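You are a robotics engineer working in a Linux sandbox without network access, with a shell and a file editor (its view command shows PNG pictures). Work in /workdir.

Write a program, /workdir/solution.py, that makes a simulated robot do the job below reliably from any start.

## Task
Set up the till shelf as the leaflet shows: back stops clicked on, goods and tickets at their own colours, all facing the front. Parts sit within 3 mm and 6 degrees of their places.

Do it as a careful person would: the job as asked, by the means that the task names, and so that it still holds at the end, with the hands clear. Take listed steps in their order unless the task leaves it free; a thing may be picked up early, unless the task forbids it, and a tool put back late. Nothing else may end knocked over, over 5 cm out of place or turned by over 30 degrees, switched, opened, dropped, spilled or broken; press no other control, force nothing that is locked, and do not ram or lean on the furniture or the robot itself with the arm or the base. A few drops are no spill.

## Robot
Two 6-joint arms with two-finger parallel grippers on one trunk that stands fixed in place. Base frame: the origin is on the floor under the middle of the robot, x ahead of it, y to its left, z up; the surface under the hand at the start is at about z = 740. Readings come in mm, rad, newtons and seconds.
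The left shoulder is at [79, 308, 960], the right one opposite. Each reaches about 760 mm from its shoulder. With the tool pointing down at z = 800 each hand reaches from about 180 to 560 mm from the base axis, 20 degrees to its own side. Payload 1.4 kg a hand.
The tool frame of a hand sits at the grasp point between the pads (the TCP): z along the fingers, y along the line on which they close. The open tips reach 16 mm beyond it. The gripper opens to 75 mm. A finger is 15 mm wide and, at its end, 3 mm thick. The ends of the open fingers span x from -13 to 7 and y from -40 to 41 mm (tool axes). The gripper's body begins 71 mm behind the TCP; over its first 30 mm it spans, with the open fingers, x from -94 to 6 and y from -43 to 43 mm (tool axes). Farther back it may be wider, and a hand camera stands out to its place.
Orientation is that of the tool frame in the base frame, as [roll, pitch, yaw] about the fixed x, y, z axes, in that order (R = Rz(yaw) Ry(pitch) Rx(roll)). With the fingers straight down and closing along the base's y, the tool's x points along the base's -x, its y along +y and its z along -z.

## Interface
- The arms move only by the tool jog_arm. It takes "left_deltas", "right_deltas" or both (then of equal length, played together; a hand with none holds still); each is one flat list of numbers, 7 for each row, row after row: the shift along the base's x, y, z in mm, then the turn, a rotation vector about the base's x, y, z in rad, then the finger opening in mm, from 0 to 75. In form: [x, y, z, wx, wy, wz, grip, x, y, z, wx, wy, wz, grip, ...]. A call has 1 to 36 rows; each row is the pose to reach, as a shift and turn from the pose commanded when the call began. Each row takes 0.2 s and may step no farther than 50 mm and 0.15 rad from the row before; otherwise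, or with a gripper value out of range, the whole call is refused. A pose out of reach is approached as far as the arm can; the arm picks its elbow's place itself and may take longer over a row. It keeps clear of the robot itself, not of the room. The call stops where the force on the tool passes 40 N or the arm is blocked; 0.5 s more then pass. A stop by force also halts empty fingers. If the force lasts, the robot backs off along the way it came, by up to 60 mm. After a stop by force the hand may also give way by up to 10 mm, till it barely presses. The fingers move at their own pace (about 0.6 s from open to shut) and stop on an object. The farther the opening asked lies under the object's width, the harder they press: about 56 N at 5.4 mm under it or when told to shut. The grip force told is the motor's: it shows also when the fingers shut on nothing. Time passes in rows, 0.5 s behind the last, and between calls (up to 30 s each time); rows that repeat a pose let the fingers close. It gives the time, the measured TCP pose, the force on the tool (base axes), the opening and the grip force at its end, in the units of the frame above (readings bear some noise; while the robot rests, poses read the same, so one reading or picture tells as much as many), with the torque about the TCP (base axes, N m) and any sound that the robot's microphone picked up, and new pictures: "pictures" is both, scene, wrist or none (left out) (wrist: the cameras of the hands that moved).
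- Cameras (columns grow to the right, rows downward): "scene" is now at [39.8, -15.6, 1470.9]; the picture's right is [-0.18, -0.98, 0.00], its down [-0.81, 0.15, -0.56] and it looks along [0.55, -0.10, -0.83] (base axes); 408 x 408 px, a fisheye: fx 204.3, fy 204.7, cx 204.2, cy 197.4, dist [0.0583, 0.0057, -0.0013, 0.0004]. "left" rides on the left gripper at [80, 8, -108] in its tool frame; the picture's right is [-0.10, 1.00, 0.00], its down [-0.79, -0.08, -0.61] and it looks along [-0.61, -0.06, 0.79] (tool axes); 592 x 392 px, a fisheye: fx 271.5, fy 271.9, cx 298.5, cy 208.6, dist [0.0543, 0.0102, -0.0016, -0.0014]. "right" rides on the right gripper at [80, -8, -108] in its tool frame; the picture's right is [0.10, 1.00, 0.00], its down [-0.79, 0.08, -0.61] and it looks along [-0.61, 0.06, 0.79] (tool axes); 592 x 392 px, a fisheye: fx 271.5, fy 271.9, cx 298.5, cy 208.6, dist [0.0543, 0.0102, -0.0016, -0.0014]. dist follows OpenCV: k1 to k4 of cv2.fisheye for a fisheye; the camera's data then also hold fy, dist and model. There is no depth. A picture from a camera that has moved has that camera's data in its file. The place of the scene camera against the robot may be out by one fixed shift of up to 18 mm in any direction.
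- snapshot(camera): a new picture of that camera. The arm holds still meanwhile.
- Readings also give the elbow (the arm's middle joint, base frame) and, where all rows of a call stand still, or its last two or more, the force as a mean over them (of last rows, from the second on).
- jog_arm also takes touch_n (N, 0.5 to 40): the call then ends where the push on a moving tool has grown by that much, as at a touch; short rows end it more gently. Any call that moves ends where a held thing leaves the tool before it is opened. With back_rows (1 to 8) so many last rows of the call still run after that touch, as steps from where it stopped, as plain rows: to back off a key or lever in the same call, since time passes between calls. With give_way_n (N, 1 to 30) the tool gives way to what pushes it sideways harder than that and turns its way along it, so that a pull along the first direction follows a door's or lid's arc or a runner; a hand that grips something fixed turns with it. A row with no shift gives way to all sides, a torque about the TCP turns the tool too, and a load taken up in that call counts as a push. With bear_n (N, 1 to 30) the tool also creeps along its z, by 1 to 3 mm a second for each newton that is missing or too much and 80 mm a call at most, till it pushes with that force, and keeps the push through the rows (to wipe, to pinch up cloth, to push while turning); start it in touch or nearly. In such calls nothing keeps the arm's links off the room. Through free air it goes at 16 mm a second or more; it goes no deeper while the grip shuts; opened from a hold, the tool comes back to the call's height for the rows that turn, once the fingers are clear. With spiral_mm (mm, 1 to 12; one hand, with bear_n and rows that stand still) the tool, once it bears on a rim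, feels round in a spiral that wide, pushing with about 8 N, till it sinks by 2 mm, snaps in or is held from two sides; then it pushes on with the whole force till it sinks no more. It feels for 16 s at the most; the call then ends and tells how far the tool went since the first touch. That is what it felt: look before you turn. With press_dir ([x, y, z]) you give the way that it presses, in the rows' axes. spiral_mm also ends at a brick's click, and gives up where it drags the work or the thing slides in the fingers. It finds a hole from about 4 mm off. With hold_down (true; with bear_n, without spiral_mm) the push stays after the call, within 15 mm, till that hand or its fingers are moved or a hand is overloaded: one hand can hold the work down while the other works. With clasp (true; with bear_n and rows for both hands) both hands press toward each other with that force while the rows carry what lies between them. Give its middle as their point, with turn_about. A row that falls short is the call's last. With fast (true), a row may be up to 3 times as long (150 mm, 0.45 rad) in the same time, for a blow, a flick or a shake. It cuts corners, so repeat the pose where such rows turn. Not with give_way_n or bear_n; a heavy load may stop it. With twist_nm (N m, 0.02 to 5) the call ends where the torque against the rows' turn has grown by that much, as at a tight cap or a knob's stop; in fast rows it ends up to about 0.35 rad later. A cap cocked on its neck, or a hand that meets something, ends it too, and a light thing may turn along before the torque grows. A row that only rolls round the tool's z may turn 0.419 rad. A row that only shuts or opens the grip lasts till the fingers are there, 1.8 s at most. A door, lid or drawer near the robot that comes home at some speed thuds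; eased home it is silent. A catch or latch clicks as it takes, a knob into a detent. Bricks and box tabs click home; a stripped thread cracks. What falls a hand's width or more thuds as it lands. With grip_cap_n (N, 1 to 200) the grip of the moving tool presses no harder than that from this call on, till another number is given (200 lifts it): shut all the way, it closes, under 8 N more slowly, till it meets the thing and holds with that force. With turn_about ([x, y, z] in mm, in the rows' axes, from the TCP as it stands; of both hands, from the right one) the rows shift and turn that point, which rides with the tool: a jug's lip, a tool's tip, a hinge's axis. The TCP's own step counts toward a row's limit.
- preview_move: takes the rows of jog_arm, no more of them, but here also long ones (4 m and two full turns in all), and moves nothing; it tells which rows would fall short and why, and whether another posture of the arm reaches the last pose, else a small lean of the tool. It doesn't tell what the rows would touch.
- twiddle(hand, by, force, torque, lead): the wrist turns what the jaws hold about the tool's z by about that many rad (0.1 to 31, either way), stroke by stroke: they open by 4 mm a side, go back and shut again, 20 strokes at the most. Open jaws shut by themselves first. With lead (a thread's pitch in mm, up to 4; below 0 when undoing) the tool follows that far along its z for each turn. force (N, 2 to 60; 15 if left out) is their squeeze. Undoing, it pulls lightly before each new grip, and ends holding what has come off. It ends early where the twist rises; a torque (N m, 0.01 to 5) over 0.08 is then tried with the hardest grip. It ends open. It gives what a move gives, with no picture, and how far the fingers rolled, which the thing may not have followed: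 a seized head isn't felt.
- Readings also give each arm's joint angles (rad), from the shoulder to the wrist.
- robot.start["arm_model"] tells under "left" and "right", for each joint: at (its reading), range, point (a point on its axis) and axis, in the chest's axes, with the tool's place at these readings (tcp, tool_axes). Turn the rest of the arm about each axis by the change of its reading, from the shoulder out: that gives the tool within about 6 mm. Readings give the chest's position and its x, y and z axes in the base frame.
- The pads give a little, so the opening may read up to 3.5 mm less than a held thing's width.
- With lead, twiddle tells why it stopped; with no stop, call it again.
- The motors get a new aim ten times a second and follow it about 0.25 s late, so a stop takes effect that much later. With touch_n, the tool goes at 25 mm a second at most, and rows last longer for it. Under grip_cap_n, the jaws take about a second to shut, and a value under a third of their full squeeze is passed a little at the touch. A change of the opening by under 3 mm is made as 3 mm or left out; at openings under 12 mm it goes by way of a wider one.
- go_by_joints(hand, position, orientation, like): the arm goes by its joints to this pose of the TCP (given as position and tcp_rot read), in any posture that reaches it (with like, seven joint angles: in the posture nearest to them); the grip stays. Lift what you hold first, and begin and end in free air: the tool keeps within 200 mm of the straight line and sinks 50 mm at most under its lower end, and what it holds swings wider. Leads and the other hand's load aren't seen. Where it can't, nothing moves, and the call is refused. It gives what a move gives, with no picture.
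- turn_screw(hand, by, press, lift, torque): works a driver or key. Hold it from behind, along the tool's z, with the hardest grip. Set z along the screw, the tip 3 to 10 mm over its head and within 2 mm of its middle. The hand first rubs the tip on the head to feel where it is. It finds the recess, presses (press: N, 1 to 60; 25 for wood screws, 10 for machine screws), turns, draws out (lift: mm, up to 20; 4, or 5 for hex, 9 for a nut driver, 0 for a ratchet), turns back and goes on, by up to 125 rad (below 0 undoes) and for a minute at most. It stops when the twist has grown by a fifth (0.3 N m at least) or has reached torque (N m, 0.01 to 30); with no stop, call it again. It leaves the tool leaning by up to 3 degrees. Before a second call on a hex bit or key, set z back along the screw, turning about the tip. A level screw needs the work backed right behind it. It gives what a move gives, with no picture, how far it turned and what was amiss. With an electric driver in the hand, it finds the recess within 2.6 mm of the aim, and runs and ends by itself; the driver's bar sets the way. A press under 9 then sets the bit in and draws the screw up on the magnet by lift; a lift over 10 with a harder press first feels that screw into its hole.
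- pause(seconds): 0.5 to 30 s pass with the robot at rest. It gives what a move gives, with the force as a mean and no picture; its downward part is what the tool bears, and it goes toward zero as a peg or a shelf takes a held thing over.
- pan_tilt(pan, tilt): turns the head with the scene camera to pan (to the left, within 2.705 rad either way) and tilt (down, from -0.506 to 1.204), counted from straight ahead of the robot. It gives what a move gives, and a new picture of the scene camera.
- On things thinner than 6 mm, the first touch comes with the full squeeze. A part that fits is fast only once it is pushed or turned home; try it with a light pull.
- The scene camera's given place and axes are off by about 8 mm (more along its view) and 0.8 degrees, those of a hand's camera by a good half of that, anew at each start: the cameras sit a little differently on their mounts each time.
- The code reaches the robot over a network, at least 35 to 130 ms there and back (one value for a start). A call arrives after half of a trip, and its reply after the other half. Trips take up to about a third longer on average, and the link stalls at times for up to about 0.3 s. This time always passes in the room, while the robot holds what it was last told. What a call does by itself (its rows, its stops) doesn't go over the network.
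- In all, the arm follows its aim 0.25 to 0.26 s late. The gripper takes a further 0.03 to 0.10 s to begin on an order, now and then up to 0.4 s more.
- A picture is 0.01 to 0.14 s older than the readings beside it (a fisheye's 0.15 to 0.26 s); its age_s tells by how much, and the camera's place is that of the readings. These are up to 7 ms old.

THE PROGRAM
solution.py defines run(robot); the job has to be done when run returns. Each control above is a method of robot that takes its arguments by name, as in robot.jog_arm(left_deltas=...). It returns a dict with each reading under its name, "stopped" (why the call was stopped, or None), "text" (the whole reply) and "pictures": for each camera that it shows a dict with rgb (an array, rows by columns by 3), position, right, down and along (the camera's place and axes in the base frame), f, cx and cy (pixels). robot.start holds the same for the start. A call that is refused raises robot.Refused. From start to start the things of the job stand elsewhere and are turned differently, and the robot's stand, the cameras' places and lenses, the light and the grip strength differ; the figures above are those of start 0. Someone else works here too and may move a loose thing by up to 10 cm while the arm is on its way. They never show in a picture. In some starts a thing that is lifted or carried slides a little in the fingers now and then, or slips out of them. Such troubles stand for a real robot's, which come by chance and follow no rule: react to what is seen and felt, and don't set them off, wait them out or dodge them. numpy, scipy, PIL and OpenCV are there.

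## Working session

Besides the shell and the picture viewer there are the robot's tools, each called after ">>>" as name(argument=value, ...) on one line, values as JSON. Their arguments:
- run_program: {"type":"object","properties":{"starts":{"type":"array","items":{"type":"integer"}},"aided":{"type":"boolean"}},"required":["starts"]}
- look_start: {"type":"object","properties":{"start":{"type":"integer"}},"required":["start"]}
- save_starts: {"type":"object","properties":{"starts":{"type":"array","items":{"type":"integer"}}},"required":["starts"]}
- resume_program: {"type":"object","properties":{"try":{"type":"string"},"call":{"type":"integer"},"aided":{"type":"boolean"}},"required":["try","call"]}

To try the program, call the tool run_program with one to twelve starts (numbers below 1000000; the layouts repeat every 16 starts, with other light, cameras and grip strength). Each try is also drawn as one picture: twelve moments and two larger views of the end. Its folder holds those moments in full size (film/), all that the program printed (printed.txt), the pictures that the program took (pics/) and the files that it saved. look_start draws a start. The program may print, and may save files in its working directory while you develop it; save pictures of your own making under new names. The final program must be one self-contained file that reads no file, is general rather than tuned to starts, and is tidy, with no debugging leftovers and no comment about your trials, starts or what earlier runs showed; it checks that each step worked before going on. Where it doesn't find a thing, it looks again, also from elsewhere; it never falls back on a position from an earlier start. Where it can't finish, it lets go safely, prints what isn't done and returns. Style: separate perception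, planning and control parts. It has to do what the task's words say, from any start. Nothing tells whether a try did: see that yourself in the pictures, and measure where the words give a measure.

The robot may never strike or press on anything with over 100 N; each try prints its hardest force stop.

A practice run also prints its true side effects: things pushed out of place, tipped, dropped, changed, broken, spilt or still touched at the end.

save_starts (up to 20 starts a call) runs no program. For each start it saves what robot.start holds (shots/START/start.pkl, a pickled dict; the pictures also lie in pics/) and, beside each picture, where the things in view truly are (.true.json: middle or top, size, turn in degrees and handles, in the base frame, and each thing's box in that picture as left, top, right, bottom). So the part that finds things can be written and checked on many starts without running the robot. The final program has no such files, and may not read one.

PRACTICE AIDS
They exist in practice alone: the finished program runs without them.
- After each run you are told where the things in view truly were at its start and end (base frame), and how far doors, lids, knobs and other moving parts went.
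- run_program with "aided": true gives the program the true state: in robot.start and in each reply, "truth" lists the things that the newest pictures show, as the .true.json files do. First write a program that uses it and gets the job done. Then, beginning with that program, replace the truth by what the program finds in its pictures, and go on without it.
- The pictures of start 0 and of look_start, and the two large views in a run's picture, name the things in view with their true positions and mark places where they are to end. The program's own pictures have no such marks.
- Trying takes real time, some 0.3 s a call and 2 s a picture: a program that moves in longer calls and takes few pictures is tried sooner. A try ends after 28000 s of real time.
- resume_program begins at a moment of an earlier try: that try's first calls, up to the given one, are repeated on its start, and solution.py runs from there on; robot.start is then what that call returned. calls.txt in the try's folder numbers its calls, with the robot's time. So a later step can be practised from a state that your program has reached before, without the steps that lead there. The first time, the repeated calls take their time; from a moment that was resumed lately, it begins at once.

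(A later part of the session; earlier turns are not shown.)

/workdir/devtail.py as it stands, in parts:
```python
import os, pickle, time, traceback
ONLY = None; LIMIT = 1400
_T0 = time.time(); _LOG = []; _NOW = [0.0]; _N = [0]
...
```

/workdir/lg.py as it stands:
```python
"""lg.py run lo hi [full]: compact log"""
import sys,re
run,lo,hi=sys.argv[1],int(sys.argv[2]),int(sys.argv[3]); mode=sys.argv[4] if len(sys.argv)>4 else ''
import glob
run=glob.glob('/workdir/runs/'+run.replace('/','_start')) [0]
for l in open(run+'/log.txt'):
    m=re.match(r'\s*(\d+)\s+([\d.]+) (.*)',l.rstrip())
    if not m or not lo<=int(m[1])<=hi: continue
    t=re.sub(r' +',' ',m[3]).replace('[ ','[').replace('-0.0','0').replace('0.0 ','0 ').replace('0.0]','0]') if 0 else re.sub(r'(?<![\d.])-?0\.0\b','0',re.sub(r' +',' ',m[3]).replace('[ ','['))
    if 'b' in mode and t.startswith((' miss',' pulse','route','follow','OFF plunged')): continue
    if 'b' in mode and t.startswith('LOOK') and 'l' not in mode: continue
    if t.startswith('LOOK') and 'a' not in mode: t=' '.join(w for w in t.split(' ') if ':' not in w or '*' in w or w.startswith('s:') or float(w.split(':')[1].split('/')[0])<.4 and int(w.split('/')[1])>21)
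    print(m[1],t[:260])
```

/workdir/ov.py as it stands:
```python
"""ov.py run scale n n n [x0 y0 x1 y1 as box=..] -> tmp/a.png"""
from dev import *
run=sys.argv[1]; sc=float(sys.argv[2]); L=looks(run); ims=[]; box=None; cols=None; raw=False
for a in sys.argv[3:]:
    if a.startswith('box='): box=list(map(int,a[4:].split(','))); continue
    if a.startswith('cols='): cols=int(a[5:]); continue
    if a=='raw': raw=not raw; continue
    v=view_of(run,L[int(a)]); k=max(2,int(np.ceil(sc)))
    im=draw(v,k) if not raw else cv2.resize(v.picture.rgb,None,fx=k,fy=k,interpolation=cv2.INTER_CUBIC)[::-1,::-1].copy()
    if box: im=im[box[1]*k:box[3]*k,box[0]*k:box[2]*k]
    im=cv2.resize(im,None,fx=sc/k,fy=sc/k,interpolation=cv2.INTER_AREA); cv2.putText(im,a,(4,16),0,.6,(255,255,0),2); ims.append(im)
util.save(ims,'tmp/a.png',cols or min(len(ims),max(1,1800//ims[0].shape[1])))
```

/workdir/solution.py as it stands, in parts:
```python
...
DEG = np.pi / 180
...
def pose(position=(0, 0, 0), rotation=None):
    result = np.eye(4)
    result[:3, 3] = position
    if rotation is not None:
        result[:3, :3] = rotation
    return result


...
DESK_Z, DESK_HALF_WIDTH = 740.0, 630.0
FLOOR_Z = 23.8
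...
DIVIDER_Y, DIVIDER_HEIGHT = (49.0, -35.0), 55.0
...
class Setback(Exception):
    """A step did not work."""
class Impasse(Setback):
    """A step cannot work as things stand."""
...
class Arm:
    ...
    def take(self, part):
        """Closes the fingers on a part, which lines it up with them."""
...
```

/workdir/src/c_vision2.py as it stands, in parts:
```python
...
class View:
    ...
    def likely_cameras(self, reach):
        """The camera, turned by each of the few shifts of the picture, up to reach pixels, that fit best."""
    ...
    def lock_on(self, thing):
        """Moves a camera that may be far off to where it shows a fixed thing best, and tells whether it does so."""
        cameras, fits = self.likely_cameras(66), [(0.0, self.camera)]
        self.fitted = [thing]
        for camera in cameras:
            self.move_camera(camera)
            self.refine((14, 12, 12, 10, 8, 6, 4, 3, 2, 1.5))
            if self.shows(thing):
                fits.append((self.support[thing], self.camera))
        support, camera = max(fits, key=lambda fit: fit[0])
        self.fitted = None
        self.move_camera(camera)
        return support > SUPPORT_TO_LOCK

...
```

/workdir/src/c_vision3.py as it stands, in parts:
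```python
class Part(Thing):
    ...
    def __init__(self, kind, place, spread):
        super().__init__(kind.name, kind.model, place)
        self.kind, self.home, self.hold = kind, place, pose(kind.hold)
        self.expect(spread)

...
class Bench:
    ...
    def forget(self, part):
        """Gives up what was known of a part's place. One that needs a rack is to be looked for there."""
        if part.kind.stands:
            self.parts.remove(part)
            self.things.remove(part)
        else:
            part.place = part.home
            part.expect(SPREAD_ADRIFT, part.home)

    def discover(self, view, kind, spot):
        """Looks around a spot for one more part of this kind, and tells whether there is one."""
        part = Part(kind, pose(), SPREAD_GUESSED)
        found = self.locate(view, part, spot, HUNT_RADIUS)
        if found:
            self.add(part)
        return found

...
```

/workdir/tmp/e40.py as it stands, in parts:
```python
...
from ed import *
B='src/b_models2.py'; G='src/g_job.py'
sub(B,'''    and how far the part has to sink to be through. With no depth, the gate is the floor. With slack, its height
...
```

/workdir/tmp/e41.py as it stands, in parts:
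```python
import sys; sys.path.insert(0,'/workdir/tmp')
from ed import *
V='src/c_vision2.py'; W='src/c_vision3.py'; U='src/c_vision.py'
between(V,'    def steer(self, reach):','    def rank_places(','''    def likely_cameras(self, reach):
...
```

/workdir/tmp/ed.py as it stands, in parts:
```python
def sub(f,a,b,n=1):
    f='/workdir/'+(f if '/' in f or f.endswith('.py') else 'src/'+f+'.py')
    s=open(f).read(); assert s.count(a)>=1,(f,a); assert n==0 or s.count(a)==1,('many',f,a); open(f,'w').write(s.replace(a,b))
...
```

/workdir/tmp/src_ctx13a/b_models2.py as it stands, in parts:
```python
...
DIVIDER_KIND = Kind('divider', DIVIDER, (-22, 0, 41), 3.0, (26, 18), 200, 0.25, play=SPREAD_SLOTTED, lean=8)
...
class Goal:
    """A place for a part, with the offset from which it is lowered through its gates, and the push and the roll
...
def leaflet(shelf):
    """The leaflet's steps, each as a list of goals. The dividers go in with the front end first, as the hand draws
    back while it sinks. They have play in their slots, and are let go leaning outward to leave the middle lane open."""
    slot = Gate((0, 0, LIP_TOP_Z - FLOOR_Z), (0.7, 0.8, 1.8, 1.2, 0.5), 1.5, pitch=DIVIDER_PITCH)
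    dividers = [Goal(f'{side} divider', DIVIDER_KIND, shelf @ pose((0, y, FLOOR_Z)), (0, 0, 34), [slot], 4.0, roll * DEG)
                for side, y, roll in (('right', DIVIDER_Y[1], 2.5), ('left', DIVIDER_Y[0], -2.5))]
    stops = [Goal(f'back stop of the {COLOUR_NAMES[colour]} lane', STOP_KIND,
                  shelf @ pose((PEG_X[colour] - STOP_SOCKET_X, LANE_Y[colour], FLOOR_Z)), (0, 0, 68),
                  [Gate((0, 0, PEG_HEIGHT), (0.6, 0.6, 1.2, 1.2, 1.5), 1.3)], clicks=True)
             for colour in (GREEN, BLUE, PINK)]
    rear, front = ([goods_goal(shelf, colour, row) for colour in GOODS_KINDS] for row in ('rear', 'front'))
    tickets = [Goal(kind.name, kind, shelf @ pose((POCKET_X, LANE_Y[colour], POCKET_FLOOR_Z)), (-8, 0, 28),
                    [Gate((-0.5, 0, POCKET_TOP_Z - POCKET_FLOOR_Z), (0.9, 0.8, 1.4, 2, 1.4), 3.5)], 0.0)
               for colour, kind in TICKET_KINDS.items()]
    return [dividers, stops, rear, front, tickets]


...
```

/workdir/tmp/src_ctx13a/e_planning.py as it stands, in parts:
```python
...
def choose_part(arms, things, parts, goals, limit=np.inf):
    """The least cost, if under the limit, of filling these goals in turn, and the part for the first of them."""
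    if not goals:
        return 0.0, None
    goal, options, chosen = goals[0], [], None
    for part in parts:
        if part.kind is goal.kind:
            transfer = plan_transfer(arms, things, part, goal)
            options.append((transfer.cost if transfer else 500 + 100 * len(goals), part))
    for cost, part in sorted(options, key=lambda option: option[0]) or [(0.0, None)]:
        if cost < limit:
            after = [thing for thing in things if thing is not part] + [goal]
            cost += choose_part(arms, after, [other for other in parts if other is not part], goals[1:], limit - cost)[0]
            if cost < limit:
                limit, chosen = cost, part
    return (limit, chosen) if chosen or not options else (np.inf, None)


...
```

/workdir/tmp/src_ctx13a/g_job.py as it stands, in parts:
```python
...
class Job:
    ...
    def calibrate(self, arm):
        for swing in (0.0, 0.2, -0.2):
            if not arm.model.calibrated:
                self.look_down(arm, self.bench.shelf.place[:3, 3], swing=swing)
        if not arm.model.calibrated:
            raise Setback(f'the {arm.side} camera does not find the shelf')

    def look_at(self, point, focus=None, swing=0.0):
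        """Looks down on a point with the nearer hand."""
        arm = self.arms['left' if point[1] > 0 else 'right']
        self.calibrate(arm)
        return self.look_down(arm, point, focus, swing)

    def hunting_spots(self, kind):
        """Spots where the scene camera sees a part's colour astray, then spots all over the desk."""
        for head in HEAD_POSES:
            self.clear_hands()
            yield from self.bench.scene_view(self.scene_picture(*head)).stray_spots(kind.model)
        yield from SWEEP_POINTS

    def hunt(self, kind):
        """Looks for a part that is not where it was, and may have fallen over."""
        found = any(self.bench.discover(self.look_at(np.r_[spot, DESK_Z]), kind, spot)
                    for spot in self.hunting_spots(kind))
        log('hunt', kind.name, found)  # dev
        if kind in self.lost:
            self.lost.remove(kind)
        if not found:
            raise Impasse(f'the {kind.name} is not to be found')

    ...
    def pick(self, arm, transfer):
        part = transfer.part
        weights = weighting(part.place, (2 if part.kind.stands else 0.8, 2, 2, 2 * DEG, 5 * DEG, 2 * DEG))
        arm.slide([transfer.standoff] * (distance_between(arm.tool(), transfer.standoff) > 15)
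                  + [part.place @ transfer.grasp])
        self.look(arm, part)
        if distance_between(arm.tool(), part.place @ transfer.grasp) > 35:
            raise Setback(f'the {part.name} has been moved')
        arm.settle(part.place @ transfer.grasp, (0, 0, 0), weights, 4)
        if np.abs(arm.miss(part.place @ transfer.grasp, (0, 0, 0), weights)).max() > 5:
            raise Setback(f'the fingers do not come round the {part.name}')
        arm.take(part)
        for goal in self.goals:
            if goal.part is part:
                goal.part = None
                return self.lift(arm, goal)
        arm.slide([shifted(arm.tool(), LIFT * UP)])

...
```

```bash
cd /workdir && cat > tmp/e42.py <<'EOF'
import sys; sys.path.insert(0,'/workdir/tmp')
from ed import *
V='src/c_vision2.py'; W='src/c_vision3.py'; G='src/g_job.py'; B='src/b_models2.py'; P='src/e_planning.py'
sub(V,'self.likely_cameras(66)','self.likely_cameras(84)')
sub(W,'''        self.kind, self.home, self.hold = kind, place, pose(kind.hold)
''','''        self.kind, self.home, self.hold, self.times_missed = kind, place, pose(kind.hold), 0
''')
sub(W,'''        """Gives up what was known of a part's place. One that needs a rack is to be looked for there."""
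        if part.kind.stands:
''','''        """Gives up what was known of a part's place. One that needs a rack is looked for there, a few times over."""
        part.times_missed += 1
        if part.kind.stands or part.times_missed > 4:
''')
sub(G,'''        arm.take(part)
''','''        arm.take(part)
        part.times_missed = 0
''')
sub(G,'''        found = any(self.bench.discover(self.look_at(np.r_[spot, DESK_Z]), kind, spot)
                    for spot in self.hunting_spots(kind))
''','''        found = kind.stands and any(self.bench.discover(self.look_at(np.r_[spot, DESK_Z]), kind, spot)
                                    for spot in self.hunting_spots(kind))
''')
sub(G,"raise Setback(f'the {arm.side} camera does not find the shelf')","raise Impasse(f'the {arm.side} camera does not find the shelf')")
sub(B,'''    dividers = [Goal(f'{side} divider', DIVIDER_KIND, shelf @ pose((0, y, FLOOR_Z)), (0, 0, 34), [slot], 4.0, roll * DEG)
                for side, y, roll in (('right', DIVIDER_Y[1], 2.5), ('left', DIVIDER_Y[0], -2.5))]
''','''    dividers = [Goal(f'{side} divider', DIVIDER_KIND, shelf @ pose((0, y, FLOOR_Z)), (0, 0, 34), [slot], 4.0, roll)
                for side, y, roll in (('right', DIVIDER_Y[1], 2.5 * DEG), ('left', DIVIDER_Y[0], -2.5 * DEG))]
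''')
sub(P,'''            after = [thing for thing in things if thing is not part] + [goal]
            cost += choose_part(arms, after, [other for other in parts if other is not part], goals[1:], limit - cost)[0]
''','''            after = [thing for thing in things if thing is not part] + [goal]
            left = [other for other in parts if other is not part]
            cost += choose_part(arms, after, left, goals[1:], limit - cost)[0]
''')
EOF
python tmp/e42.py; awk 'length>120{print FILENAME": "FNR}' src/*.py; grep -n "lose(" src/*.py; sed -i 's/LIMIT = 1400/LIMIT = 1300/' devtail.py; python build.py; python - <<'EOF'
import sys; sys.path.insert(0,'/workdir')
import importlib.util
s=open('/workdir/solution.py').read(); exec(compile(s,'s','exec'),{}); print('ok')
EOF
```

```text
src/g_job.py: 424
src/g_job.py:120:    def lose(self, part):
src/g_job.py:171:                self.lose(part)
src/g_job.py:364:        self.lose(part)
src/g_job.py:372:                self.lose(arm.load)
ok
```

>>> run_program(starts=[133,138,139,129,130,131,132,134,140,143])

```text
start 133: the program ran to its end; ended at 897 s after 608 calls; force stops 0; side effects: none; picture: runs/035_start133/film.png
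truly, at the start (base frame, mm): shelf divider middle [490.0, 503.0, 775.0], turned -90.0 degrees; shelf divider middle [490.0, 457.0, 775.0], turned -90.0 degrees; bubble mix bottle middle [490.0, 143.0, 801.0], turned -100.0 degrees; bubble mix bottle middle [667.0, -4.0, 801.0], turned -93.0 degrees; pink price ticket middle [535.0, 575.0, 769.0], turned -90.0 degrees; cotton bud box middle [655.0, 231.0, 799.0], turned -66.0 degrees; cotton bud box middle [481.0, 22.0, 799.0], turned -69.0 degrees; blue price ticket middle [415.0, 575.0, 769.0], turned -90.0 degrees; hand gel bottle middle [305.0, 195.0, 803.0], turned -64.0 degrees; hand gel bottle middle [401.0, 116.0, 803.0], turned -103.0 degrees; green price ticket middle [475.0, 575.0, 769.0], turned -90.0 degrees; back stop middle [332.0, 690.0, 774.0], turned -115.0 degrees; back stop middle [605.0, 558.0, 774.0], turned -56.0 degrees; back stop middle [647.0, 643.0, 774.0], turned -59.0 degrees; till shelf middle [484.0, 300.0, 774.0], turned -90.0 degrees
truly, at the end (base frame, mm): shelf divider middle [491.0, 347.0, 791.0], turned -90.0 degrees; shelf divider middle [490.0, 264.0, 791.0], turned -90.0 degrees; bubble mix bottle middle [441.0, 377.0, 825.0], turned -90.0 degrees; bubble mix bottle middle [494.0, 378.0, 825.0], turned -90.0 degrees; pink price ticket middle [398.0, 377.0, 769.0], turned -90.0 degrees; cotton bud box middle [437.0, 305.0, 823.0], turned -90.0 degrees; cotton bud box middle [473.0, 305.0, 823.0], turned -90.0 degrees; blue price ticket middle [398.0, 307.0, 769.0], turned -90.0 degrees; hand gel bottle middle [476.0, 231.0, 827.0], turned -91.0 degrees; hand gel bottle middle [435.0, 230.0, 827.0], turned -90.0 degrees; green price ticket middle [398.0, 230.0, 769.0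], turned -90.0 degrees
blue ticket: the blue ticket has not stayed in its place
blue ticket: the blue ticket has not stayed in its place
second look: the pink ticket has not stayed in its place
second look: the pink ticket has not stayed in its place
pink ticket: the pink ticket has not stayed in its place
The shelf is set up.
wall 2026 s, sim 897 s, calls 608

start 138: the program ran to its end; ended at 652 s after 468 calls; force stops 0; side effects: none; picture: runs/035_start138/film.png
truly, at the start (base frame, mm): shelf divider middle [490.0, 503.0, 775.0], turned -90.0 degrees; shelf divider middle [490.0, 457.0, 775.0], turned -90.0 degrees; bubble mix bottle middle [509.0, 84.0, 801.0], turned -106.0 degrees; bubble mix bottle middle [620.0, -3.0, 801.0], turned -71.0 degrees; pink price ticket middle [535.0, 575.0, 769.0], turned -90.0 degrees; cotton bud box middle [589.0, 131.0, 799.0], turned -93.0 degrees; cotton bud box middle [409.0, 113.0, 799.0], turned -68.0 degrees; blue price ticket middle [415.0, 575.0, 769.0], turned -90.0 degrees; hand gel bottle middle [324.0, 158.0, 803.0], turned -126.0 degrees; hand gel bottle middle [490.0, 0.0, 803.0], turned -73.0 degrees; green price ticket middle [475.0, 575.0, 769.0], turned -90.0 degrees; back stop middle [301.0, 661.0, 774.0], turned -122.0 degrees; back stop middle [352.0, 654.0, 774.0], turned -88.0 degrees; back stop middle [634.0, 689.0, 774.0], turned -92.0 degrees
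truly, at the end (base frame, mm): shelf divider middle [490.0, 349.0, 791.0], turned -90.0 degrees; shelf divider middle [490.0, 265.0, 791.0], turned -90.0 degrees; bubble mix bottle middle [493.0, 377.0, 825.0], turned -91.0 degrees; bubble mix bottle middle [441.0, 377.0, 825.0], turned -91.0 degrees; pink price ticket middle [398.0, 377.0, 769.0], turned -90.0 degrees; cotton bud box middle [472.0, 306.0, 823.0], turned -90.0 degrees; cotton bud box middle [434.0, 307.0, 823.0], turned -90.0 degrees; blue price ticket middle [398.0, 307.0, 769.0], turned -90.0 degrees; hand gel bottle middle [435.0, 230.0, 827.0], turned -90.0 degrees; hand gel bottle middle [476.0, 230.0, 827.0], turned -88.0 degrees; green price ticket middle [398.0, 230.0, 769.0], turned -90.0 degrees
blue ticket: the blue ticket has not stayed in its place
The shelf is set up.
wall 1468 s, sim 652 s, calls 468

start 139: the program ran to its end; ended at 679 s after 479 calls; force stops 0; side effects: none; picture: runs/035_start139/film.png
truly, at the start (base frame, mm): shelf divider middle [540.0, 153.0, 775.0], turned -90.0 degrees; shelf divider middle [540.0, 107.0, 775.0], turned -90.0 degrees; bubble mix bottle middle [538.0, -263.0, 801.0], turned -69.0 degrees; bubble mix bottle middle [668.0, -326.0, 801.0], turned -96.0 degrees; pink price ticket middle [585.0, 225.0, 769.0], turned -90.0 degrees; cotton bud box middle [650.0, -231.0, 799.0], turned -71.0 degrees; cotton bud box middle [451.0, -370.0, 799.0], turned -51.0 degrees; blue price ticket middle [465.0, 225.0, 769.0], turned -90.0 degrees; hand gel bottle middle [454.0, -224.0, 803.0], turned -71.0 degrees; hand gel bottle middle [567.0, -385.0, 803.0], turned -90.0 degrees; green price ticket middle [525.0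, 225.0, 769.0], turned -90.0 degrees; back stop middle [365.0, 272.0, 774.0], turned -91.0 degrees; back stop middle [518.0, 313.0, 774.0], turned -78.0 degrees; back stop middle [653.0, 254.0, 774.0], turned -124.0 degrees; till shelf middle [534.0, -50.0, 774.0], turned -90.0 degrees
truly, at the end (base frame, mm): shelf divider middle [540.0, -2.0, 791.0], turned -90.0 degrees; shelf divider middle [540.0, -85.0, 791.0], turned -90.0 degrees; bubble mix bottle middle [543.0, 27.0, 825.0], turned -91.0 degrees; bubble mix bottle middle [491.0, 26.0, 825.0], turned -90.0 degrees; pink price ticket middle [448.0, 27.0, 769.0], turned -91.0 degrees; cotton bud box middle [485.0, -42.0, 823.0], turned -91.0 degrees; cotton bud box middle [522.0, -45.0, 823.0], turned -91.0 degrees; blue price ticket middle [448.0, -44.0, 769.0], turned -90.0 degrees; hand gel bottle middle [484.0, -121.0, 827.0], turned -90.0 degrees; hand gel bottle middle [524.0, -120.0, 827.0], turned -91.0 degrees; green price ticket middle [448.0, -120.0, 769.0], turned -90.0 degrees
green ticket: the green ticket has not stayed in its place
green ticket: the green ticket has not stayed in its place
pink ticket: the pink ticket has not stayed in its place
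The shelf is set up.
wall 1522 s, sim 679 s, calls 479

start 129: the program ran to its end; ended at 332 s after 275 calls; force stops 0; side effects: none; picture: runs/035_start129/film.png
truly, at the start (base frame, mm): shelf divider middle [540.0, 103.0, 775.0], turned -90.0 degrees; shelf divider middle [540.0, 57.0, 775.0], turned -90.0 degrees; bubble mix bottle middle [561.0, -310.0, 801.0], turned -85.0 degrees; bubble mix bottle middle [690.0, -368.0, 801.0], turned -86.0 degrees; pink price ticket middle [585.0, 175.0, 769.0], turned -90.0 degrees; cotton bud box middle [716.0, -191.0, 799.0], turned -89.0 degrees; cotton bud box middle [440.0, -405.0, 799.0], turned -59.0 degrees; blue price ticket middle [465.0, 175.0, 769.0], turned -90.0 degrees; hand gel bottle middle [404.0, -278.0, 803.0], turned -114.0 degrees; hand gel bottle middle [536.0, -414.0, 803.0], turned -83.0 degrees; green price ticket middle [525.0, 175.0, 769.0], turned -90.0 degrees; back stop middle [363.0, 213.0, 774.0], turned -60.0 degrees; back stop middle [516.0, 283.0, 774.0], turned -106.0 degrees; back stop middle [689.0, 176.0, 774.0], turned -105.0 degrees
truly, at the end (base frame, mm): shelf divider middle [346.0, -502.0, 741.0], turned 105.0 degrees; shelf divider middle [539.0, -136.0, 791.0], turned -90.0 degrees; bubble mix bottle middle [561.0, -310.0, 801.0], turned -85.0 degrees; bubble mix bottle middle [690.0, -368.0, 801.0], turned -86.0 degrees; pink price ticket middle [585.0, 175.0, 769.0], turned -90.0 degrees; cotton bud box middle [716.0, -191.0, 799.0], turned -89.0 degrees; cotton bud box middle [440.0, -405.0, 799.0], turned -59.0 degrees; blue price ticket middle [465.0, 175.0, 769.0], turned -90.0 degrees; hand gel bottle middle [404.0,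 -278.0, 803.0], turned -114.0 degrees; hand gel bottle middle [536.0, -414.0, 803.0], turned -83.0 degrees; green price ticket middle [525.0, 175.0, 769.0], turned -90.0 degrees; back stop middle [363.0, 213.0, 774.0], turned -60.0 degrees; back stop middle [516.0, 283.0, 774.0], turned -106.0 degrees; back stop middle [689.0, 176.0, 774.0], turned -105.0 degrees
left divider: the divider has gone down beside its place
left divider: the divider is not where it was
left divider: the divider is not where it was
left divider: the divider is not where it was
left divider: the divider is not where it was
left divider: the divider is not to be found
left divider: the divider is not to be found
left divider: the divider is not to be found
left divider: the divider is not to be found
left divider: the divider is not to be found
left divider: the divider is not to be found
left divider: the divider is not to be found
left divider: the divider is not to be found
left divider: the divider is not to be found
Not done: left divider, back stop of the green lane, back stop of the blue lane, back stop of the pink lane, rear blue box, rear green bottle, rear pink bottle, front blue box, front green bottle, front pink bottle, blue ticket, green ticket, pink ticket
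wall 625 s, sim 332 s, calls 275

start 130: the program ran to its end; ended at 694 s after 466 calls; force stops 0; side effects: none; picture: runs/035_start130/film.png
truly, at the start (base frame, mm): shelf divider middle [540.0, 153.0, 775.0], turned -90.0 degrees; shelf divider middle [540.0, 107.0, 775.0], turned -90.0 degrees; bubble mix bottle middle [561.0, -270.0, 801.0], turned -88.0 degrees; bubble mix bottle middle [697.0, -371.0, 801.0], turned -65.0 degrees; pink price ticket middle [585.0, 225.0, 769.0], turned -90.0 degrees; cotton bud box middle [657.0, -275.0, 799.0], turned -97.0 degrees; cotton bud box middle [440.0, -351.0, 799.0], turned -53.0 degrees; blue price ticket middle [465.0, 225.0, 769.0], turned -90.0 degrees; hand gel bottle middle [442.0, -249.0, 803.0], turned -75.0 degrees; hand gel bottle middle [553.0, -380.0, 803.0], turned -78.0 degrees; green price ticket middle [525.0, 225.0, 769.0], turned -90.0 degrees; back stop middle [416.0, 265.0, 774.0], turned -116.0 degrees; back stop middle [470.0, 326.0, 774.0], turned -69.0 degrees; back stop middle [527.0, 330.0, 774.0], turned -91.0 degrees
truly, at the end (base frame, mm): shelf divider middle [540.0, -3.0, 791.0], turned -90.0 degrees; shelf divider middle [540.0, -85.0, 791.0], turned -90.0 degrees; bubble mix bottle middle [542.0, 26.0, 825.0], turned -90.0 degrees; bubble mix bottle middle [491.0, 27.0, 825.0], turned -91.0 degrees; pink price ticket middle [448.0, 27.0, 769.0], turned -90.0 degrees; cotton bud box middle [484.0, -44.0, 823.0], turned -90.0 degrees; cotton bud box middle [522.0, -44.0, 823.0], turned -90.0 degrees; blue price ticket middle [448.0, -43.0, 769.0], turned -90.0 degrees; hand gel bottle middle [525.0, -119.0, 827.0], turned -90.0 degrees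; hand gel bottle middle [485.0, -121.0, 827.0], turned -90.0 degrees; green price ticket middle [448.0, -120.0, 769.0], turned -89.0 degrees
blue ticket: the blue ticket has not stayed in its place
The shelf is set up.
wall 1541 s, sim 694 s, calls 466

start 131: the program ran to its end; ended at 721 s after 484 calls; force stops 0; side effects: none; picture: runs/035_start131/film.png
truly, at the start (base frame, mm): shelf divider middle [540.0, 153.0, 775.0], turned -90.0 degrees; shelf divider middle [540.0, 107.0, 775.0], turned -90.0 degrees; bubble mix bottle middle [544.0, -267.0, 801.0], turned -92.0 degrees; bubble mix bottle middle [699.0, -362.0, 801.0], turned -96.0 degrees; pink price ticket middle [585.0, 225.0, 769.0], turned -90.0 degrees; cotton bud box middle [646.0, -242.0, 799.0], turned -88.0 degrees; cotton bud box middle [441.0, -332.0, 799.0], turned -103.0 degrees; blue price ticket middle [465.0, 225.0, 769.0], turned -90.0 degrees; hand gel bottle middle [437.0, -227.0, 803.0], turned -80.0 degrees; hand gel bottle middle [568.0, -348.0, 803.0], turned -113.0 degrees; green price ticket middle [525.0, 225.0, 769.0], turned -90.0 degrees; back stop middle [468.0, 316.0, 774.0], turned -81.0 degrees; back stop middle [413.0, 235.0, 774.0], turned -107.0 degrees; back stop middle [553.0, 365.0, 774.0], turned -68.0 degrees; till shelf middle [534.0, -50.0, 774.0], turned -90.0 degrees
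truly, at the end (base frame, mm): shelf divider middle [540.0, -1.0, 791.0], turned -90.0 degrees; shelf divider middle [540.0, -85.0, 791.0], turned -90.0 degrees; bubble mix bottle middle [492.0, 27.0, 825.0], turned -90.0 degrees; bubble mix bottle middle [543.0, 27.0, 825.0], turned -91.0 degrees; pink price ticket middle [448.0, 27.0, 769.0], turned -90.0 degrees; cotton bud box middle [523.0, -43.0, 823.0], turned -90.0 degrees; cotton bud box middle [485.0, -43.0, 823.0], turned -90.0 degrees; blue price ticket middle [448.0, -43.0, 769.0], turned -90.0 degrees; hand gel bottle middle [486.0, -120.0, 827.0], turned -90.0 degrees; hand gel bottle middle [526.0, -119.0, 827.0], turned -91.0 degrees; green price ticket middle [448.0, -120.0, 769.0], turned -90.0 degrees
front blue box: the blue box has not stayed in its place
second look: the pink ticket has not stayed in its place
pink ticket: the pink ticket has not stayed in its place
The shelf is set up.
wall 1556 s, sim 721 s, calls 484

start 132: the program ran to its end; ended at 865 s after 498 calls; force stops 0; side effects: none; picture: runs/035_start132/film.png
truly, at the start (base frame, mm): shelf divider middle [540.0, 103.0, 775.0], turned -90.0 degrees; shelf divider middle [540.0, 57.0, 775.0], turned -90.0 degrees; bubble mix bottle middle [541.0, -256.0, 801.0], turned -105.0 degrees; bubble mix bottle middle [613.0, -427.0, 801.0], turned -89.0 degrees; pink price ticket middle [585.0, 175.0, 769.0], turned -90.0 degrees; cotton bud box middle [668.0, -320.0, 799.0], turned -97.0 degrees; cotton bud box middle [407.0, -390.0, 799.0], turned -114.0 degrees; blue price ticket middle [465.0, 175.0, 769.0], turned -90.0 degrees; hand gel bottle middle [424.0, -277.0, 803.0], turned -63.0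 degrees; hand gel bottle middle [541.0, -445.0, 803.0], turned -102.0 degrees; green price ticket middle [525.0, 175.0, 769.0], turned -90.0 degrees; back stop middle [378.0, 145.0, 774.0], turned -82.0 degrees; back stop middle [526.0, 270.0, 774.0], turned -118.0 degrees; back stop middle [652.0, 191.0, 774.0], turned -111.0 degrees; till shelf middle [534.0, -100.0, 774.0], turned -90.0 degrees
truly, at the end (base frame, mm): bubble mix bottle middle [491.0, -24.0, 825.0], turned -90.0 degrees; bubble mix bottle middle [543.0, -24.0, 825.0], turned -90.0 degrees; pink price ticket middle [585.0, 175.0, 769.0], turned -90.0 degrees; cotton bud box middle [523.0, -92.0, 823.0], turned -91.0 degrees; cotton bud box middle [486.0, -92.0, 823.0], turned -90.0 degrees; blue price ticket middle [465.0, 175.0, 769.0], turned -90.0 degrees; hand gel bottle middle [483.0, -253.0, 759.0], turned -57.0 degrees; hand gel bottle middle [524.0, -169.0, 827.0], turned -90.0 degrees; green price ticket middle [525.0, 175.0, 769.0], turned -90.0 degrees
front blue box: the blue box has not stayed in its place
front blue box: the blue box has not stayed in its place
front blue box: the right arm was stopped: stopped in row 5 (right hand): the held thing left the tool; the commanded pose is now the measured one
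front blue box: the blue box is not to be found
front green bottle: the right arm was stopped: stopped in row 5 (right hand): the held thing left the tool; the commanded pose is now the measured one
front green bottle: the green bottle cannot be taken and brought there
front blue box: the blue box is not to be found
front green bottle: the green bottle cannot be taken and brought there
front blue box: the blue box is not to be found
front green bottle: the green bottle cannot be taken and brought there
front blue box: the blue box is not to be found
front green bottle: the green bottle cannot be taken and brought there
Not done: front blue box, front green bottle, blue ticket, green ticket, pink ticket
wall 1775 s, sim 865 s, calls 498

start 134: the program ran to its end; ended at 705 s after 510 calls; force stops 0; side effects: none; picture: runs/035_start134/film.png
truly, at the start (base frame, mm): shelf divider middle [490.0, 503.0, 775.0], turned -90.0 degrees; shelf divider middle [490.0, 457.0, 775.0], turned -90.0 degrees; bubble mix bottle middle [490.0, 137.0, 801.0], turned -86.0 degrees; bubble mix bottle middle [680.0, 10.0, 801.0], turned -80.0 degrees; pink price ticket middle [535.0, 575.0, 769.0], turned -90.0 degrees; cotton bud box middle [593.0, 100.0, 799.0], turned -80.0 degrees; cotton bud box middle [296.0, 85.0, 799.0], turned -101.0 degrees; blue price ticket middle [415.0, 575.0, 769.0], turned -90.0 degrees; hand gel bottle middle [387.0, 107.0, 803.0], turned -96.0 degrees; hand gel bottle middle [524.0, 35.0, 803.0], turned -96.0 degrees; green price ticket middle [475.0, 575.0, 769.0], turned -90.0 degrees; back stop middle [354.0, 675.0, 774.0], turned -73.0 degrees; back stop middle [604.0, 584.0, 774.0], turned -87.0 degrees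; back stop middle [567.0, 706.0, 774.0], turned -98.0 degrees; till shelf middle [484.0, 300.0, 774.0], turned -90.0 degrees
truly, at the end (base frame, mm): shelf divider middle [490.0, 349.0, 791.0], turned -90.0 degrees; shelf divider middle [490.0, 266.0, 791.0], turned -90.0 degrees; bubble mix bottle middle [441.0, 377.0, 825.0], turned -91.0 degrees; bubble mix bottle middle [493.0, 377.0, 825.0], turned -91.0 degrees; pink price ticket middle [398.0, 377.0, 769.0], turned -90.0 degrees; cotton bud box middle [472.0, 307.0, 823.0], turned -90.0 degrees; cotton bud box middle [434.0, 307.0, 823.0], turned -90.0 degrees; blue price ticket middle [398.0, 307.0, 769.0], turned -90.0 degrees; hand gel bottle middle [435.0, 230.0, 827.0], turned -90.0 degrees; hand gel bottle middle [476.0, 230.0, 827.0], turned -90.0 degrees; green price ticket middle [398.0, 230.0, 769.0], turned -90.0 degrees
pink ticket: the pink ticket has not stayed in its place
The shelf is set up.
wall 1635 s, sim 705 s, calls 510

start 140: the program ran to its end; ended at 859 s after 582 calls; force stops 0; side effects: none; picture: runs/035_start140/film.png
truly, at the start (base frame, mm): shelf divider middle [540.0, 153.0, 775.0], turned -90.0 degrees; shelf divider middle [540.0, 107.0, 775.0], turned -90.0 degrees; bubble mix bottle middle [553.0, -204.0, 801.0], turned -99.0 degrees; bubble mix bottle middle [639.0, -338.0, 801.0], turned -66.0 degrees; pink price ticket middle [585.0, 225.0, 769.0], turned -90.0 degrees; cotton bud box middle [662.0, -245.0, 799.0], turned -106.0 degrees; cotton bud box middle [445.0, -355.0, 799.0], turned -67.0 degrees; blue price ticket middle [465.0, 225.0, 769.0], turned -90.0 degrees; hand gel bottle middle [454.0, -237.0, 803.0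], turned -105.0 degrees; hand gel bottle middle [560.0, -389.0, 803.0], turned -89.0 degrees; green price ticket middle [525.0, 225.0, 769.0], turned -90.0 degrees; back stop middle [358.0, 299.0, 774.0], turned -99.0 degrees; back stop middle [520.0, 322.0, 774.0], turned -75.0 degrees; back stop middle [722.0, 224.0, 774.0], turned -67.0 degrees
truly, at the end (base frame, mm): shelf divider middle [540.0, -1.0, 791.0], turned -90.0 degrees; shelf divider middle [540.0, -85.0, 791.0], turned -90.0 degrees; bubble mix bottle middle [544.0, 25.0, 825.0], turned -87.0 degrees; bubble mix bottle middle [490.0, 26.0, 825.0], turned -90.0 degrees; pink price ticket middle [449.0, 27.0, 769.0], turned -90.0 degrees; cotton bud box middle [484.0, -43.0, 823.0], turned -90.0 degrees; cotton bud box middle [523.0, -43.0, 823.0], turned -91.0 degrees; blue price ticket middle [448.0, -43.0, 769.0], turned -90.0 degrees; hand gel bottle middle [485.0, -120.0, 827.0], turned -90.0 degrees; hand gel bottle middle [525.0, -120.0, 827.0], turned -89.0 degrees; green price ticket middle [448.0, -120.0, 769.0], turned -90.0 degrees
blue ticket: the blue ticket has not stayed in its place
second look: the pink ticket has not stayed in its place
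The shelf is set up.
wall 1913 s, sim 859 s, calls 582

start 143: the program ran to its end; ended at 861 s after 596 calls; force stops 0; side effects: none; picture: runs/035_start143/film.png
truly, at the start (base frame, mm): shelf divider middle [490.0, 503.0, 775.0], turned -90.0 degrees; shelf divider middle [490.0, 457.0, 775.0], turned -90.0 degrees; bubble mix bottle middle [492.0, 131.0, 801.0], turned -93.0 degrees; bubble mix bottle middle [630.0, -12.0, 801.0], turned -104.0 degrees; pink price ticket middle [535.0, 575.0, 769.0], turned -90.0 degrees; cotton bud box middle [574.0, 87.0, 799.0], turned -129.0 degrees; cotton bud box middle [320.0, 84.0, 799.0], turned -99.0 degrees; blue price ticket middle [415.0, 575.0, 769.0], turned -90.0 degrees; hand gel bottle middle [403.0, 117.0, 803.0], turned -113.0 degrees; hand gel bottle middle [513.0, -35.0, 803.0], turned -120.0 degrees; green price ticket middle [475.0, 575.0, 769.0], turned -90.0 degrees; back stop middle [291.0, 552.0, 774.0], turned -91.0 degrees; back stop middle [347.0, 645.0, 774.0], turned -57.0 degrees; back stop middle [557.0, 642.0, 774.0], turned -98.0 degrees; till shelf middle [484.0, 300.0, 774.0], turned -90.0 degrees
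truly, at the end (base frame, mm): shelf divider middle [491.0, 349.0, 791.0], turned -90.0 degrees; shelf divider middle [490.0, 265.0, 791.0], turned -90.0 degrees; bubble mix bottle middle [494.0, 378.0, 825.0], turned -92.0 degrees; bubble mix bottle middle [443.0, 377.0, 825.0], turned -90.0 degrees; pink price ticket middle [398.0, 377.0, 769.0], turned -90.0 degrees; cotton bud box middle [471.0, 308.0, 823.0], turned -90.0 degrees; cotton bud box middle [435.0, 309.0, 823.0], turned -90.0 degrees; blue price ticket middle [398.0, 307.0, 769.0], turned -90.0 degrees; hand gel bottle middle [475.0, 229.0, 827.0], turned -90.0 degrees; hand gel bottle middle [434.0, 230.0, 827.0], turned -90.0 degrees; green price ticket middle [398.0, 230.0, 769.0], turned -91.0 degrees
rear pink bottle: the left arm was stopped: stopped in row 5 (left hand): the held thing left the tool; the commanded pose is now the measured one
front blue box: the blue box has not stayed in its place
blue ticket: the blue ticket has not stayed in its place
blue ticket: the blue ticket has not stayed in its place
blue ticket: the blue ticket has not stayed in its place
The shelf is set up.
wall 1988 s, sim 861 s, calls 596
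```

```bash
cd /workdir; python lg.py 035/129 28 140 bl | cut -c1-200 | head -130
```

```text
28 LOOK r tool [0 -0.1 0] [0 0 0] grip [0.1 -0.1 0.1] [0 -0.2 -0.1] s:0.84/816 d*:0.61/86 col 0.62
28 OFF lined right divider [3.4 1.6 27.6] [-0.2 -4.2 0]
30 LOOK r tool [0.6 0.5 1.2] [0.1 -0.2 0] grip [-1.0 0 -0.6] [0 0.8 0] s:0.81/731 d*:0.62/49 col 0.50
30 OFF seen right divider [-0.2 0.2 7.7] [-0.8 -2.0 0]
33 LOOK r tool [0.2 -0.7 -0.1] [0 0.1 0] grip [0.6 0 0] [0 -0.3 -0.1] s:0.82/780 d*:0.46/66 col 0.47
33 OFF seated right divider [0.1 0 1.1] [2.1 -0.6 -0.1]
34 grip 18.0 -> 17.9 N 0.1 None
36 LOOK r tool [-0.7 -0.1 -0.9] [-0.1 0.1 0] s:0.81/678 d*:0.51/98 col 0.52
36 OFF left right divider [-0.1 0.1 0] [2.1 0 -0.1]
36 PLAN divider [556.0 111.0 748.0] yaw 1 -> left divider [558.0 -43.0] yaw 1 right tilt 45 yaw 0 cost 10.1
38 LOOK r tool [0.9 -1.9 -4.3] [-0.5 0 0.1] s:0.61/264 d*:0.96/55 col 0.76
38 PLAN divider [556.0 111.0 748.0] yaw 1 -> left divider [558.0 -43.0] yaw 1 right tilt 45 yaw 0 cost 10.1
40 LOOK r tool [-1.0 2.0 0.7] [0.1 -0.1 0.3] s:0.37/209 d*:0.77/54 col 0.88
43 grip 0 -> 2.1 N 53.3 None
46 LOOK r tool [-0.3 1.2 1.9] [0.2 0 0] grip [-2.4 -0.6 -1.6] [0.3 2.4 -0.8] s:0.87/584 d*:0.63/89 col 0.90
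48 LOOK r tool [0 -0.3 -0.2] [0 0 -0.1] grip [0.1 0.3 0.1] [0.1 -0.1 0.2] s:0.84/593 d*:0.56/89 col 0.93
48 OFF lined left divider [3.3 1.5 27.7] [0.2 -3.0 -0.3]
50 LOOK r tool [1.2 -0.9 0.8] [0 -0.1 -0.1] grip [0 -0.3 0] [-0.3 0.6 -0.2] s:0.72/505 d*:0.59/73 col 0.93
50 OFF seen left divider [4.6 -0.7 10.2] [-0.9 -2.0 -0.9]
50 RETRY the divider has gone down beside its place
53 LOOK r tool [-0.3 -0.6 -1.0] [0 0.1 0] grip [-0.3 0.5 0] [0.3 0.1 0.3] s:0.83/591 d*:0.43/87 col 0.93
56 LOOK r tool [0.4 -0.3 0.2] [0 0 0] grip [-0.2 -0.6 -0.4] [-0.2 0.3 -0.4] s:0.79/590 d*:0.56/88 col 0.91
56 OFF lined left divider [1.7 1.1 24.5] [0.4 -2.5 -0.1]
58 LOOK r tool [0.7 -0.1 1.3] [0 -0.2 -0.1] grip [0.2 0 0.1] [0 0.1 -0.1] s:0.71/498 d*:0.58/72 col 0.91
58 OFF seen left divider [4.4 -0.8 14.5] [-0.3 -2.5 -0.8]
60 LOOK r tool [-0.8 0.2 -1.2] [0 0.2 0] grip [-0.4 0.5 0] [0.2 0.2 0.3] s:0.85/588 d*:0.47/88 col 0.93
60 OFF lined left divider [2.1 2.4 27.5] [0.6 -2.2 0.2]
62 LOOK r tool [0.5 0.1 1.4] [0.1 -0.2 0] grip [0.5 0.6 0.6] [0.3 -0.4 0.2] s:0.73/562 d*:0.44/85 col 0.94
62 OFF seen left divider [1.9 0.6 20.8] [0.3 -2.3 0.1]
64 LOOK r tool [0.1 -0.2 -0.4] [0 0 0] grip [-0.3 -1.0 -0.5] [-0.6 0.4 -0.5] s:0.72/496 d*:0.60/76 col 0.92
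64 OFF seen left divider [4.5 -0.7 10.8] [-0.6 -2.1 -0.7]
64 RETRY the divider has gone down beside its place
67 LOOK r tool [-1.3 0.6 -1.9] [-0.1 0.3 0.1] grip [-0.2 0.3 -0.1] [0.3 0.1 0.2] s:0.84/581 d*:0.48/88 col 0.92
70 LOOK r tool [0.6 -0.3 0.6] [0 -0.1 0] grip [0.1 0.1 0.1] [0 -0.1 0] s:0.84/572 d*:0.42/87 col 0.93
70 OFF lined left divider [3.5 1.9 30.4] [0 -3.5 0]
72 LOOK r tool [0.7 -0.5 1.4] [0.1 -0.1 -0.1] grip [-0.2 0.8 0.4] [0.4 0.7 0.3] s:0.72/564 d*:0.46/86 col 0.93
72 OFF seen left divider [1.8 0.6 21.0] [-0.3 -2.3 0.1]
74 LOOK r tool [0.3 0.1 -0.6] [0 0 0] grip [-0.1 -1.0 -0.4] [-0.5 0.3 -0.5] s:0.67/503 d*:0.46/73 col 0.89
74 OFF seen left divider [4.9 -0.6 9.5] [-1.0 -2.3 -0.7]
74 RETRY the divider has gone down beside its place
75 SETBACK the divider has gone down beside its place
77 LOOK r tool [-0.6 -0.8 -3.0] [-0.4 0.1 0.1] grip [-0.1 0.8 0.1] [0.5 -0.1 0.4] s:0.35/140 d*:0.57/89 col 0.96
80 LOOK r tool [0.4 0 0] [0 0 0] grip [0.1 -0.1 0] [0 0 -0.1] s:0.24/119 d*:0.59/88 col 0.98
80 OFF lined rack [2.3 3.3 30.9] [0.5 -3.2 -0.2]
82 LOOK r tool [0.9 -0.1 2.0] [0.1 -0.2 -0.1] grip [0.3 -0.3 0] [-0.1 -0.2 -0.2] s:0.19/157 d*:0.60/86 col 0.98
82 OFF seen rack [8.7 4.3 26.4] [0.4 -4.8 -1.1]
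89 LOOK r tool [-0.7 0.2 -2.2] [-0.1 0.2 0.1] grip [-0.1 0.4 0] [0.1 0 0.2] s:0.22/120 d*:0.58/89 col 0.97
94 LOOK r tool [-0.9 0.2 -0.4] [0 0.1 0.1] grip [0 0 -0.1] [-0.1 0.1 0] s:0.29/127 d*:0.58/89 col 0.96
96 LOOK r tool [0.3 0.1 0.4] [0 -0.1 0] grip [-0.1 -0.3 -0.1] [-0.1 0.1 -0.2] s:0.22/119 d*:0.60/89 col 0.97
96 OFF lined rack [3.1 3.1 31.1] [0.3 -3.9 -0.3]
98 LOOK r tool [0.9 -0.1 2.0] [0.1 -0.2 -0.1] grip [0.3 0.3 0.4] [0.1 -0.4 0.2] s:0.21/153 d*:0.61/84 col 0.97
98 OFF seen rack [6.7 3.7 26.6] [0.4 -4.9 -0.5]
100 LOOK r tool [-0.7 -0.1 -1.8] [-0.1 0.2 0.1] grip [-0.1 0.1 0] [0 0 0.1] s:0.30/129 d*:0.59/88 col 0.97
102 LOOK r tool [-0.4 -0.2 -0.4] [-0.1 0.1 0] grip [-0.2 -0.1 -0.2] [0 0.2 -0.1] s:0.31/130 d*:0.59/89 col 0.96
104 LOOK r tool [0.1 0.1 0.1] [0 0 0] grip [0.1 0 0.1] [0 -0.1 -0.1] s:0.24/122 d*:0.62/89 col 0.97
104 OFF lined rack [0.9 3.1 30.1] [0.2 -3.5 0]
106 LOOK r tool [1.0 0 2.2] [0.1 -0.2 -0.1] grip [0.1 -0.1 0.1] [0 -0.1 0] s:0.22/153 d*:0.59/84 col 0.97
106 OFF seen rack [5.0 4.0 26.6] [0.2 -4.9 -0.6]
109 LOOK r tool [-0.8 -0.3 -2.1] [-0.2 0.2 0.1] grip [0 0.1 0] [0 0 0.1] s:0.23/130 d*:0.55/89 col 0.96
109 OFF lined rack [1.9 2.1 27.3] [-0.6 -4.2 0]
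111 LOOK r tool [1.2 -0.4 1.2] [0.1 -0.1 -0.1] grip [0.3 -0.2 0.3] [-0.3 -0.2 0.1] s:0.22/123 d*:0.84/29 col 0.95
111 OFF seen rack [4.3 0.2 7.8] [-1.6 -4.5 -0.4]
111 RETRY the divider has gone down beside its place
114 LOOK r tool [-3.0 2.2 -1.8] [-0.1 0.2 0.3] grip [-0.5 0.2 -0.4] [0.3 0.4 0] s:0.36/140 d*:0.61/90 col 0.96
117 LOOK r tool [1.8 -1.5 0.9] [0 -0.1 -0.2] grip [0.1 -0.1 0] [0 -0.1 -0.1] s:0.26/118 d*:0.58/89 col 0.95
119 LOOK r tool [0.1 -0.3 0] [0 0 0] grip [-0.1 0 0] [-0.1 0 0] s:0.22/120 d*:0.57/89 col 0.96
119 OFF lined rack [1.5 2.6 29.6] [1.0 -2.6 0.2]
121 LOOK r tool [1.0 0.4 2.4] [0.2 -0.3 -0.1] grip [-0.1 -0.2 -0.2] [0 0.2 -0.2] s:0.23/144 d*:0.59/89 col 0.97
121 OFF seen rack [9.0 4.6 26.9] [1.6 -4.2 -0.8]
128 LOOK r tool [-1.0 0.2 -2.5] [-0.1 0.2 0.2] grip [0 0.2 0.1] [0 -0.1 0.2] s:0.25/119 d*:0.63/89 col 0.98
134 LOOK r tool [-0.2 -0.4 -0.2] [-0.1 0.1 0] grip [0 0 -0.1] [0 0 0] s:0.30/127 d*:0.58/89 col 0.95
134 OFF lined rack [1.3 1.1 27.6] [0 -3.0 0]
136 LOOK r tool [0.5 0.3 2.1] [0.2 -0.1 0] grip [-0.3 0 0] [-0.1 0.4 0] s:0.31/156 d*:0.59/84 col 0.95
136 OFF seen rack [0.9 0.4 23.1] [-0.4 -2.5 0]
138 LOOK r tool [0.4 -0.5 -0.6] [0 0 0] grip [0.3 0.2 0.3] [0 -0.2 0.1] s:0.21/124 d*:0.89/33 col 0.96
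138 OFF seen rack [4.2 0.3 9.4] [-0.5 -3.2 -0.3]
138 RETRY the divider has gone down beside its place
```

```bash
cd /workdir && python lg.py 035/129 36 50 a | cut -c1-220; python ov.py runs/035_start129 1.5 cols=2 38 40 46 50
```

```text
36 LOOK r tool [-0.7 -0.1 -0.9] [-0.1 0.1 0] s:0.81/678 d*:0.51/98 d:0.73/33 pt:0.86/15 gb:0.98/58 pb:0.72/72 pb:0.79/154 bb:0.91/76 bs:0.92/25 col 0.52
36 OFF left right divider [-0.1 0.1 0] [2.1 0 -0.1]
36 PLAN divider [556.0 111.0 748.0] yaw 1 -> left divider [558.0 -43.0] yaw 1 right tilt 45 yaw 0 cost 10.1
36 route right [[499, 110, 849]]
37 follow r 10 rows, short [1 12 -16 10 -7 6] [1 1 -1 1 -1 1] mm [0.7 0.6 -1.7] open 26.0
38 LOOK r tool [0.9 -1.9 -4.3] [-0.5 0 0.1] s:0.61/264 d:0.46/51 d*:0.96/55 bt:0.80/127 gt:0.85/101 pt:0.91/74 pb:0.69/29 bb:0.91/81 bs:1.00/29 bs:0.98/65 col 0.76
38 PLAN divider [556.0 111.0 748.0] yaw 1 -> left divider [558.0 -43.0] yaw 1 right tilt 45 yaw 0 cost 10.1
39 follow r 5 rows, short [-3 3 -7 3 -4 -5] [-1 1 -1 -1 1 -1] mm [2.2 -1.6 0.6] open 26.0
40 LOOK r tool [-1.0 2.0 0.7] [0.1 -0.1 0.3] s:0.37/209 d:0.81/19 d*:0.77/54 bt:0.98/170 gt:0.86/111 pt:0.85/70 bb:0.94/32 bs:1.00/62 col 0.88
40  miss [4.0 -1.8 -0.1 -0.2 -0.1 -0.2]
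41  pulse [-6 0 0 0 -8 -3] -> [-9 0 -2 2 -9 -1]
41  miss [-1.4 0.8 -0.5 -0.1 0 0.2]
42  pulse [0 0 0 0 12 -4] -> [0 0 0 -1 15 -6]
42  miss [0.1 0 0 -0.2 -0.1 -0.1]
43 grip 0 -> 2.1 N 53.3 None
44 follow r 3 rows, short [1 -10 11 3 0 0] [0 -1 -1 1 0 0] mm [-2.0 -1.0 1.5] open 2.1
44 route right [[528, -43, 898], [528, -43, 844]]
45 follow r 11 rows, short [-4 0 -8 5 -3 -1] [-1 1 1 -1 1 -1] mm [2.7 -1.1 2.3] open 2.1
46 LOOK r tool [-0.3 1.2 1.9] [0.2 0 0] grip [-2.4 -0.6 -1.6] [0.3 2.4 -0.8] s:0.87/584 d:0.55/96 gt:0.78/53 pt:0.82/52 pb:0.74/74 pb:0.69/42 bb:0.90/99 bs:0.97/38 d*:0.63/89 col 0.90
47 follow r 3 rows, short [1 -1 5 -6 2 -6] [0 1 1 -1 -1 -1] mm [-0.7 0.3 -0.4] open 2.1
47  miss [-0.8 0.6 -0.1 -0.1 -0.1 0.8]
48 LOOK r tool [0 -0.3 -0.2] [0 0 -0.1] grip [0.1 0.3 0.1] [0.1 -0.1 0.2] s:0.84/593 d:0.53/114 gt:0.88/41 pt:0.92/54 pb:0.66/69 pb:0.66/29 bb:0.91/85 bs:1.00/43 d*:0.56/89 col 0.93
48  miss [-0.8 0.7 -0.1 -0.1 0 0.6]
48 OFF lined left divider [3.3 1.5 27.7] [0.2 -3.0 -0.3]
49  pulse [0 38 0 0 0 0] -> [2 49 -7 -24 -9 2]
49 OFF plunged left divider [3.3 0.6 9.3] [-0.6 -2.4 -0.6]
50 LOOK r tool [1.2 -0.9 0.8] [0 -0.1 -0.1] grip [0 -0.3 0] [-0.3 0.6 -0.2] s:0.72/505 d:0.68/158 gt:0.84/35 pt:0.69/45 pb:0.57/56 pb:0.57/28 bb:0.95/63 bs:0.93/29 d*:0.59/73 col 0.93
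50 OFF seen left divider [4.6 -0.7 10.2] [-0.9 -2.0 -0.9]
50 RETRY the divider has gone down beside its place
```

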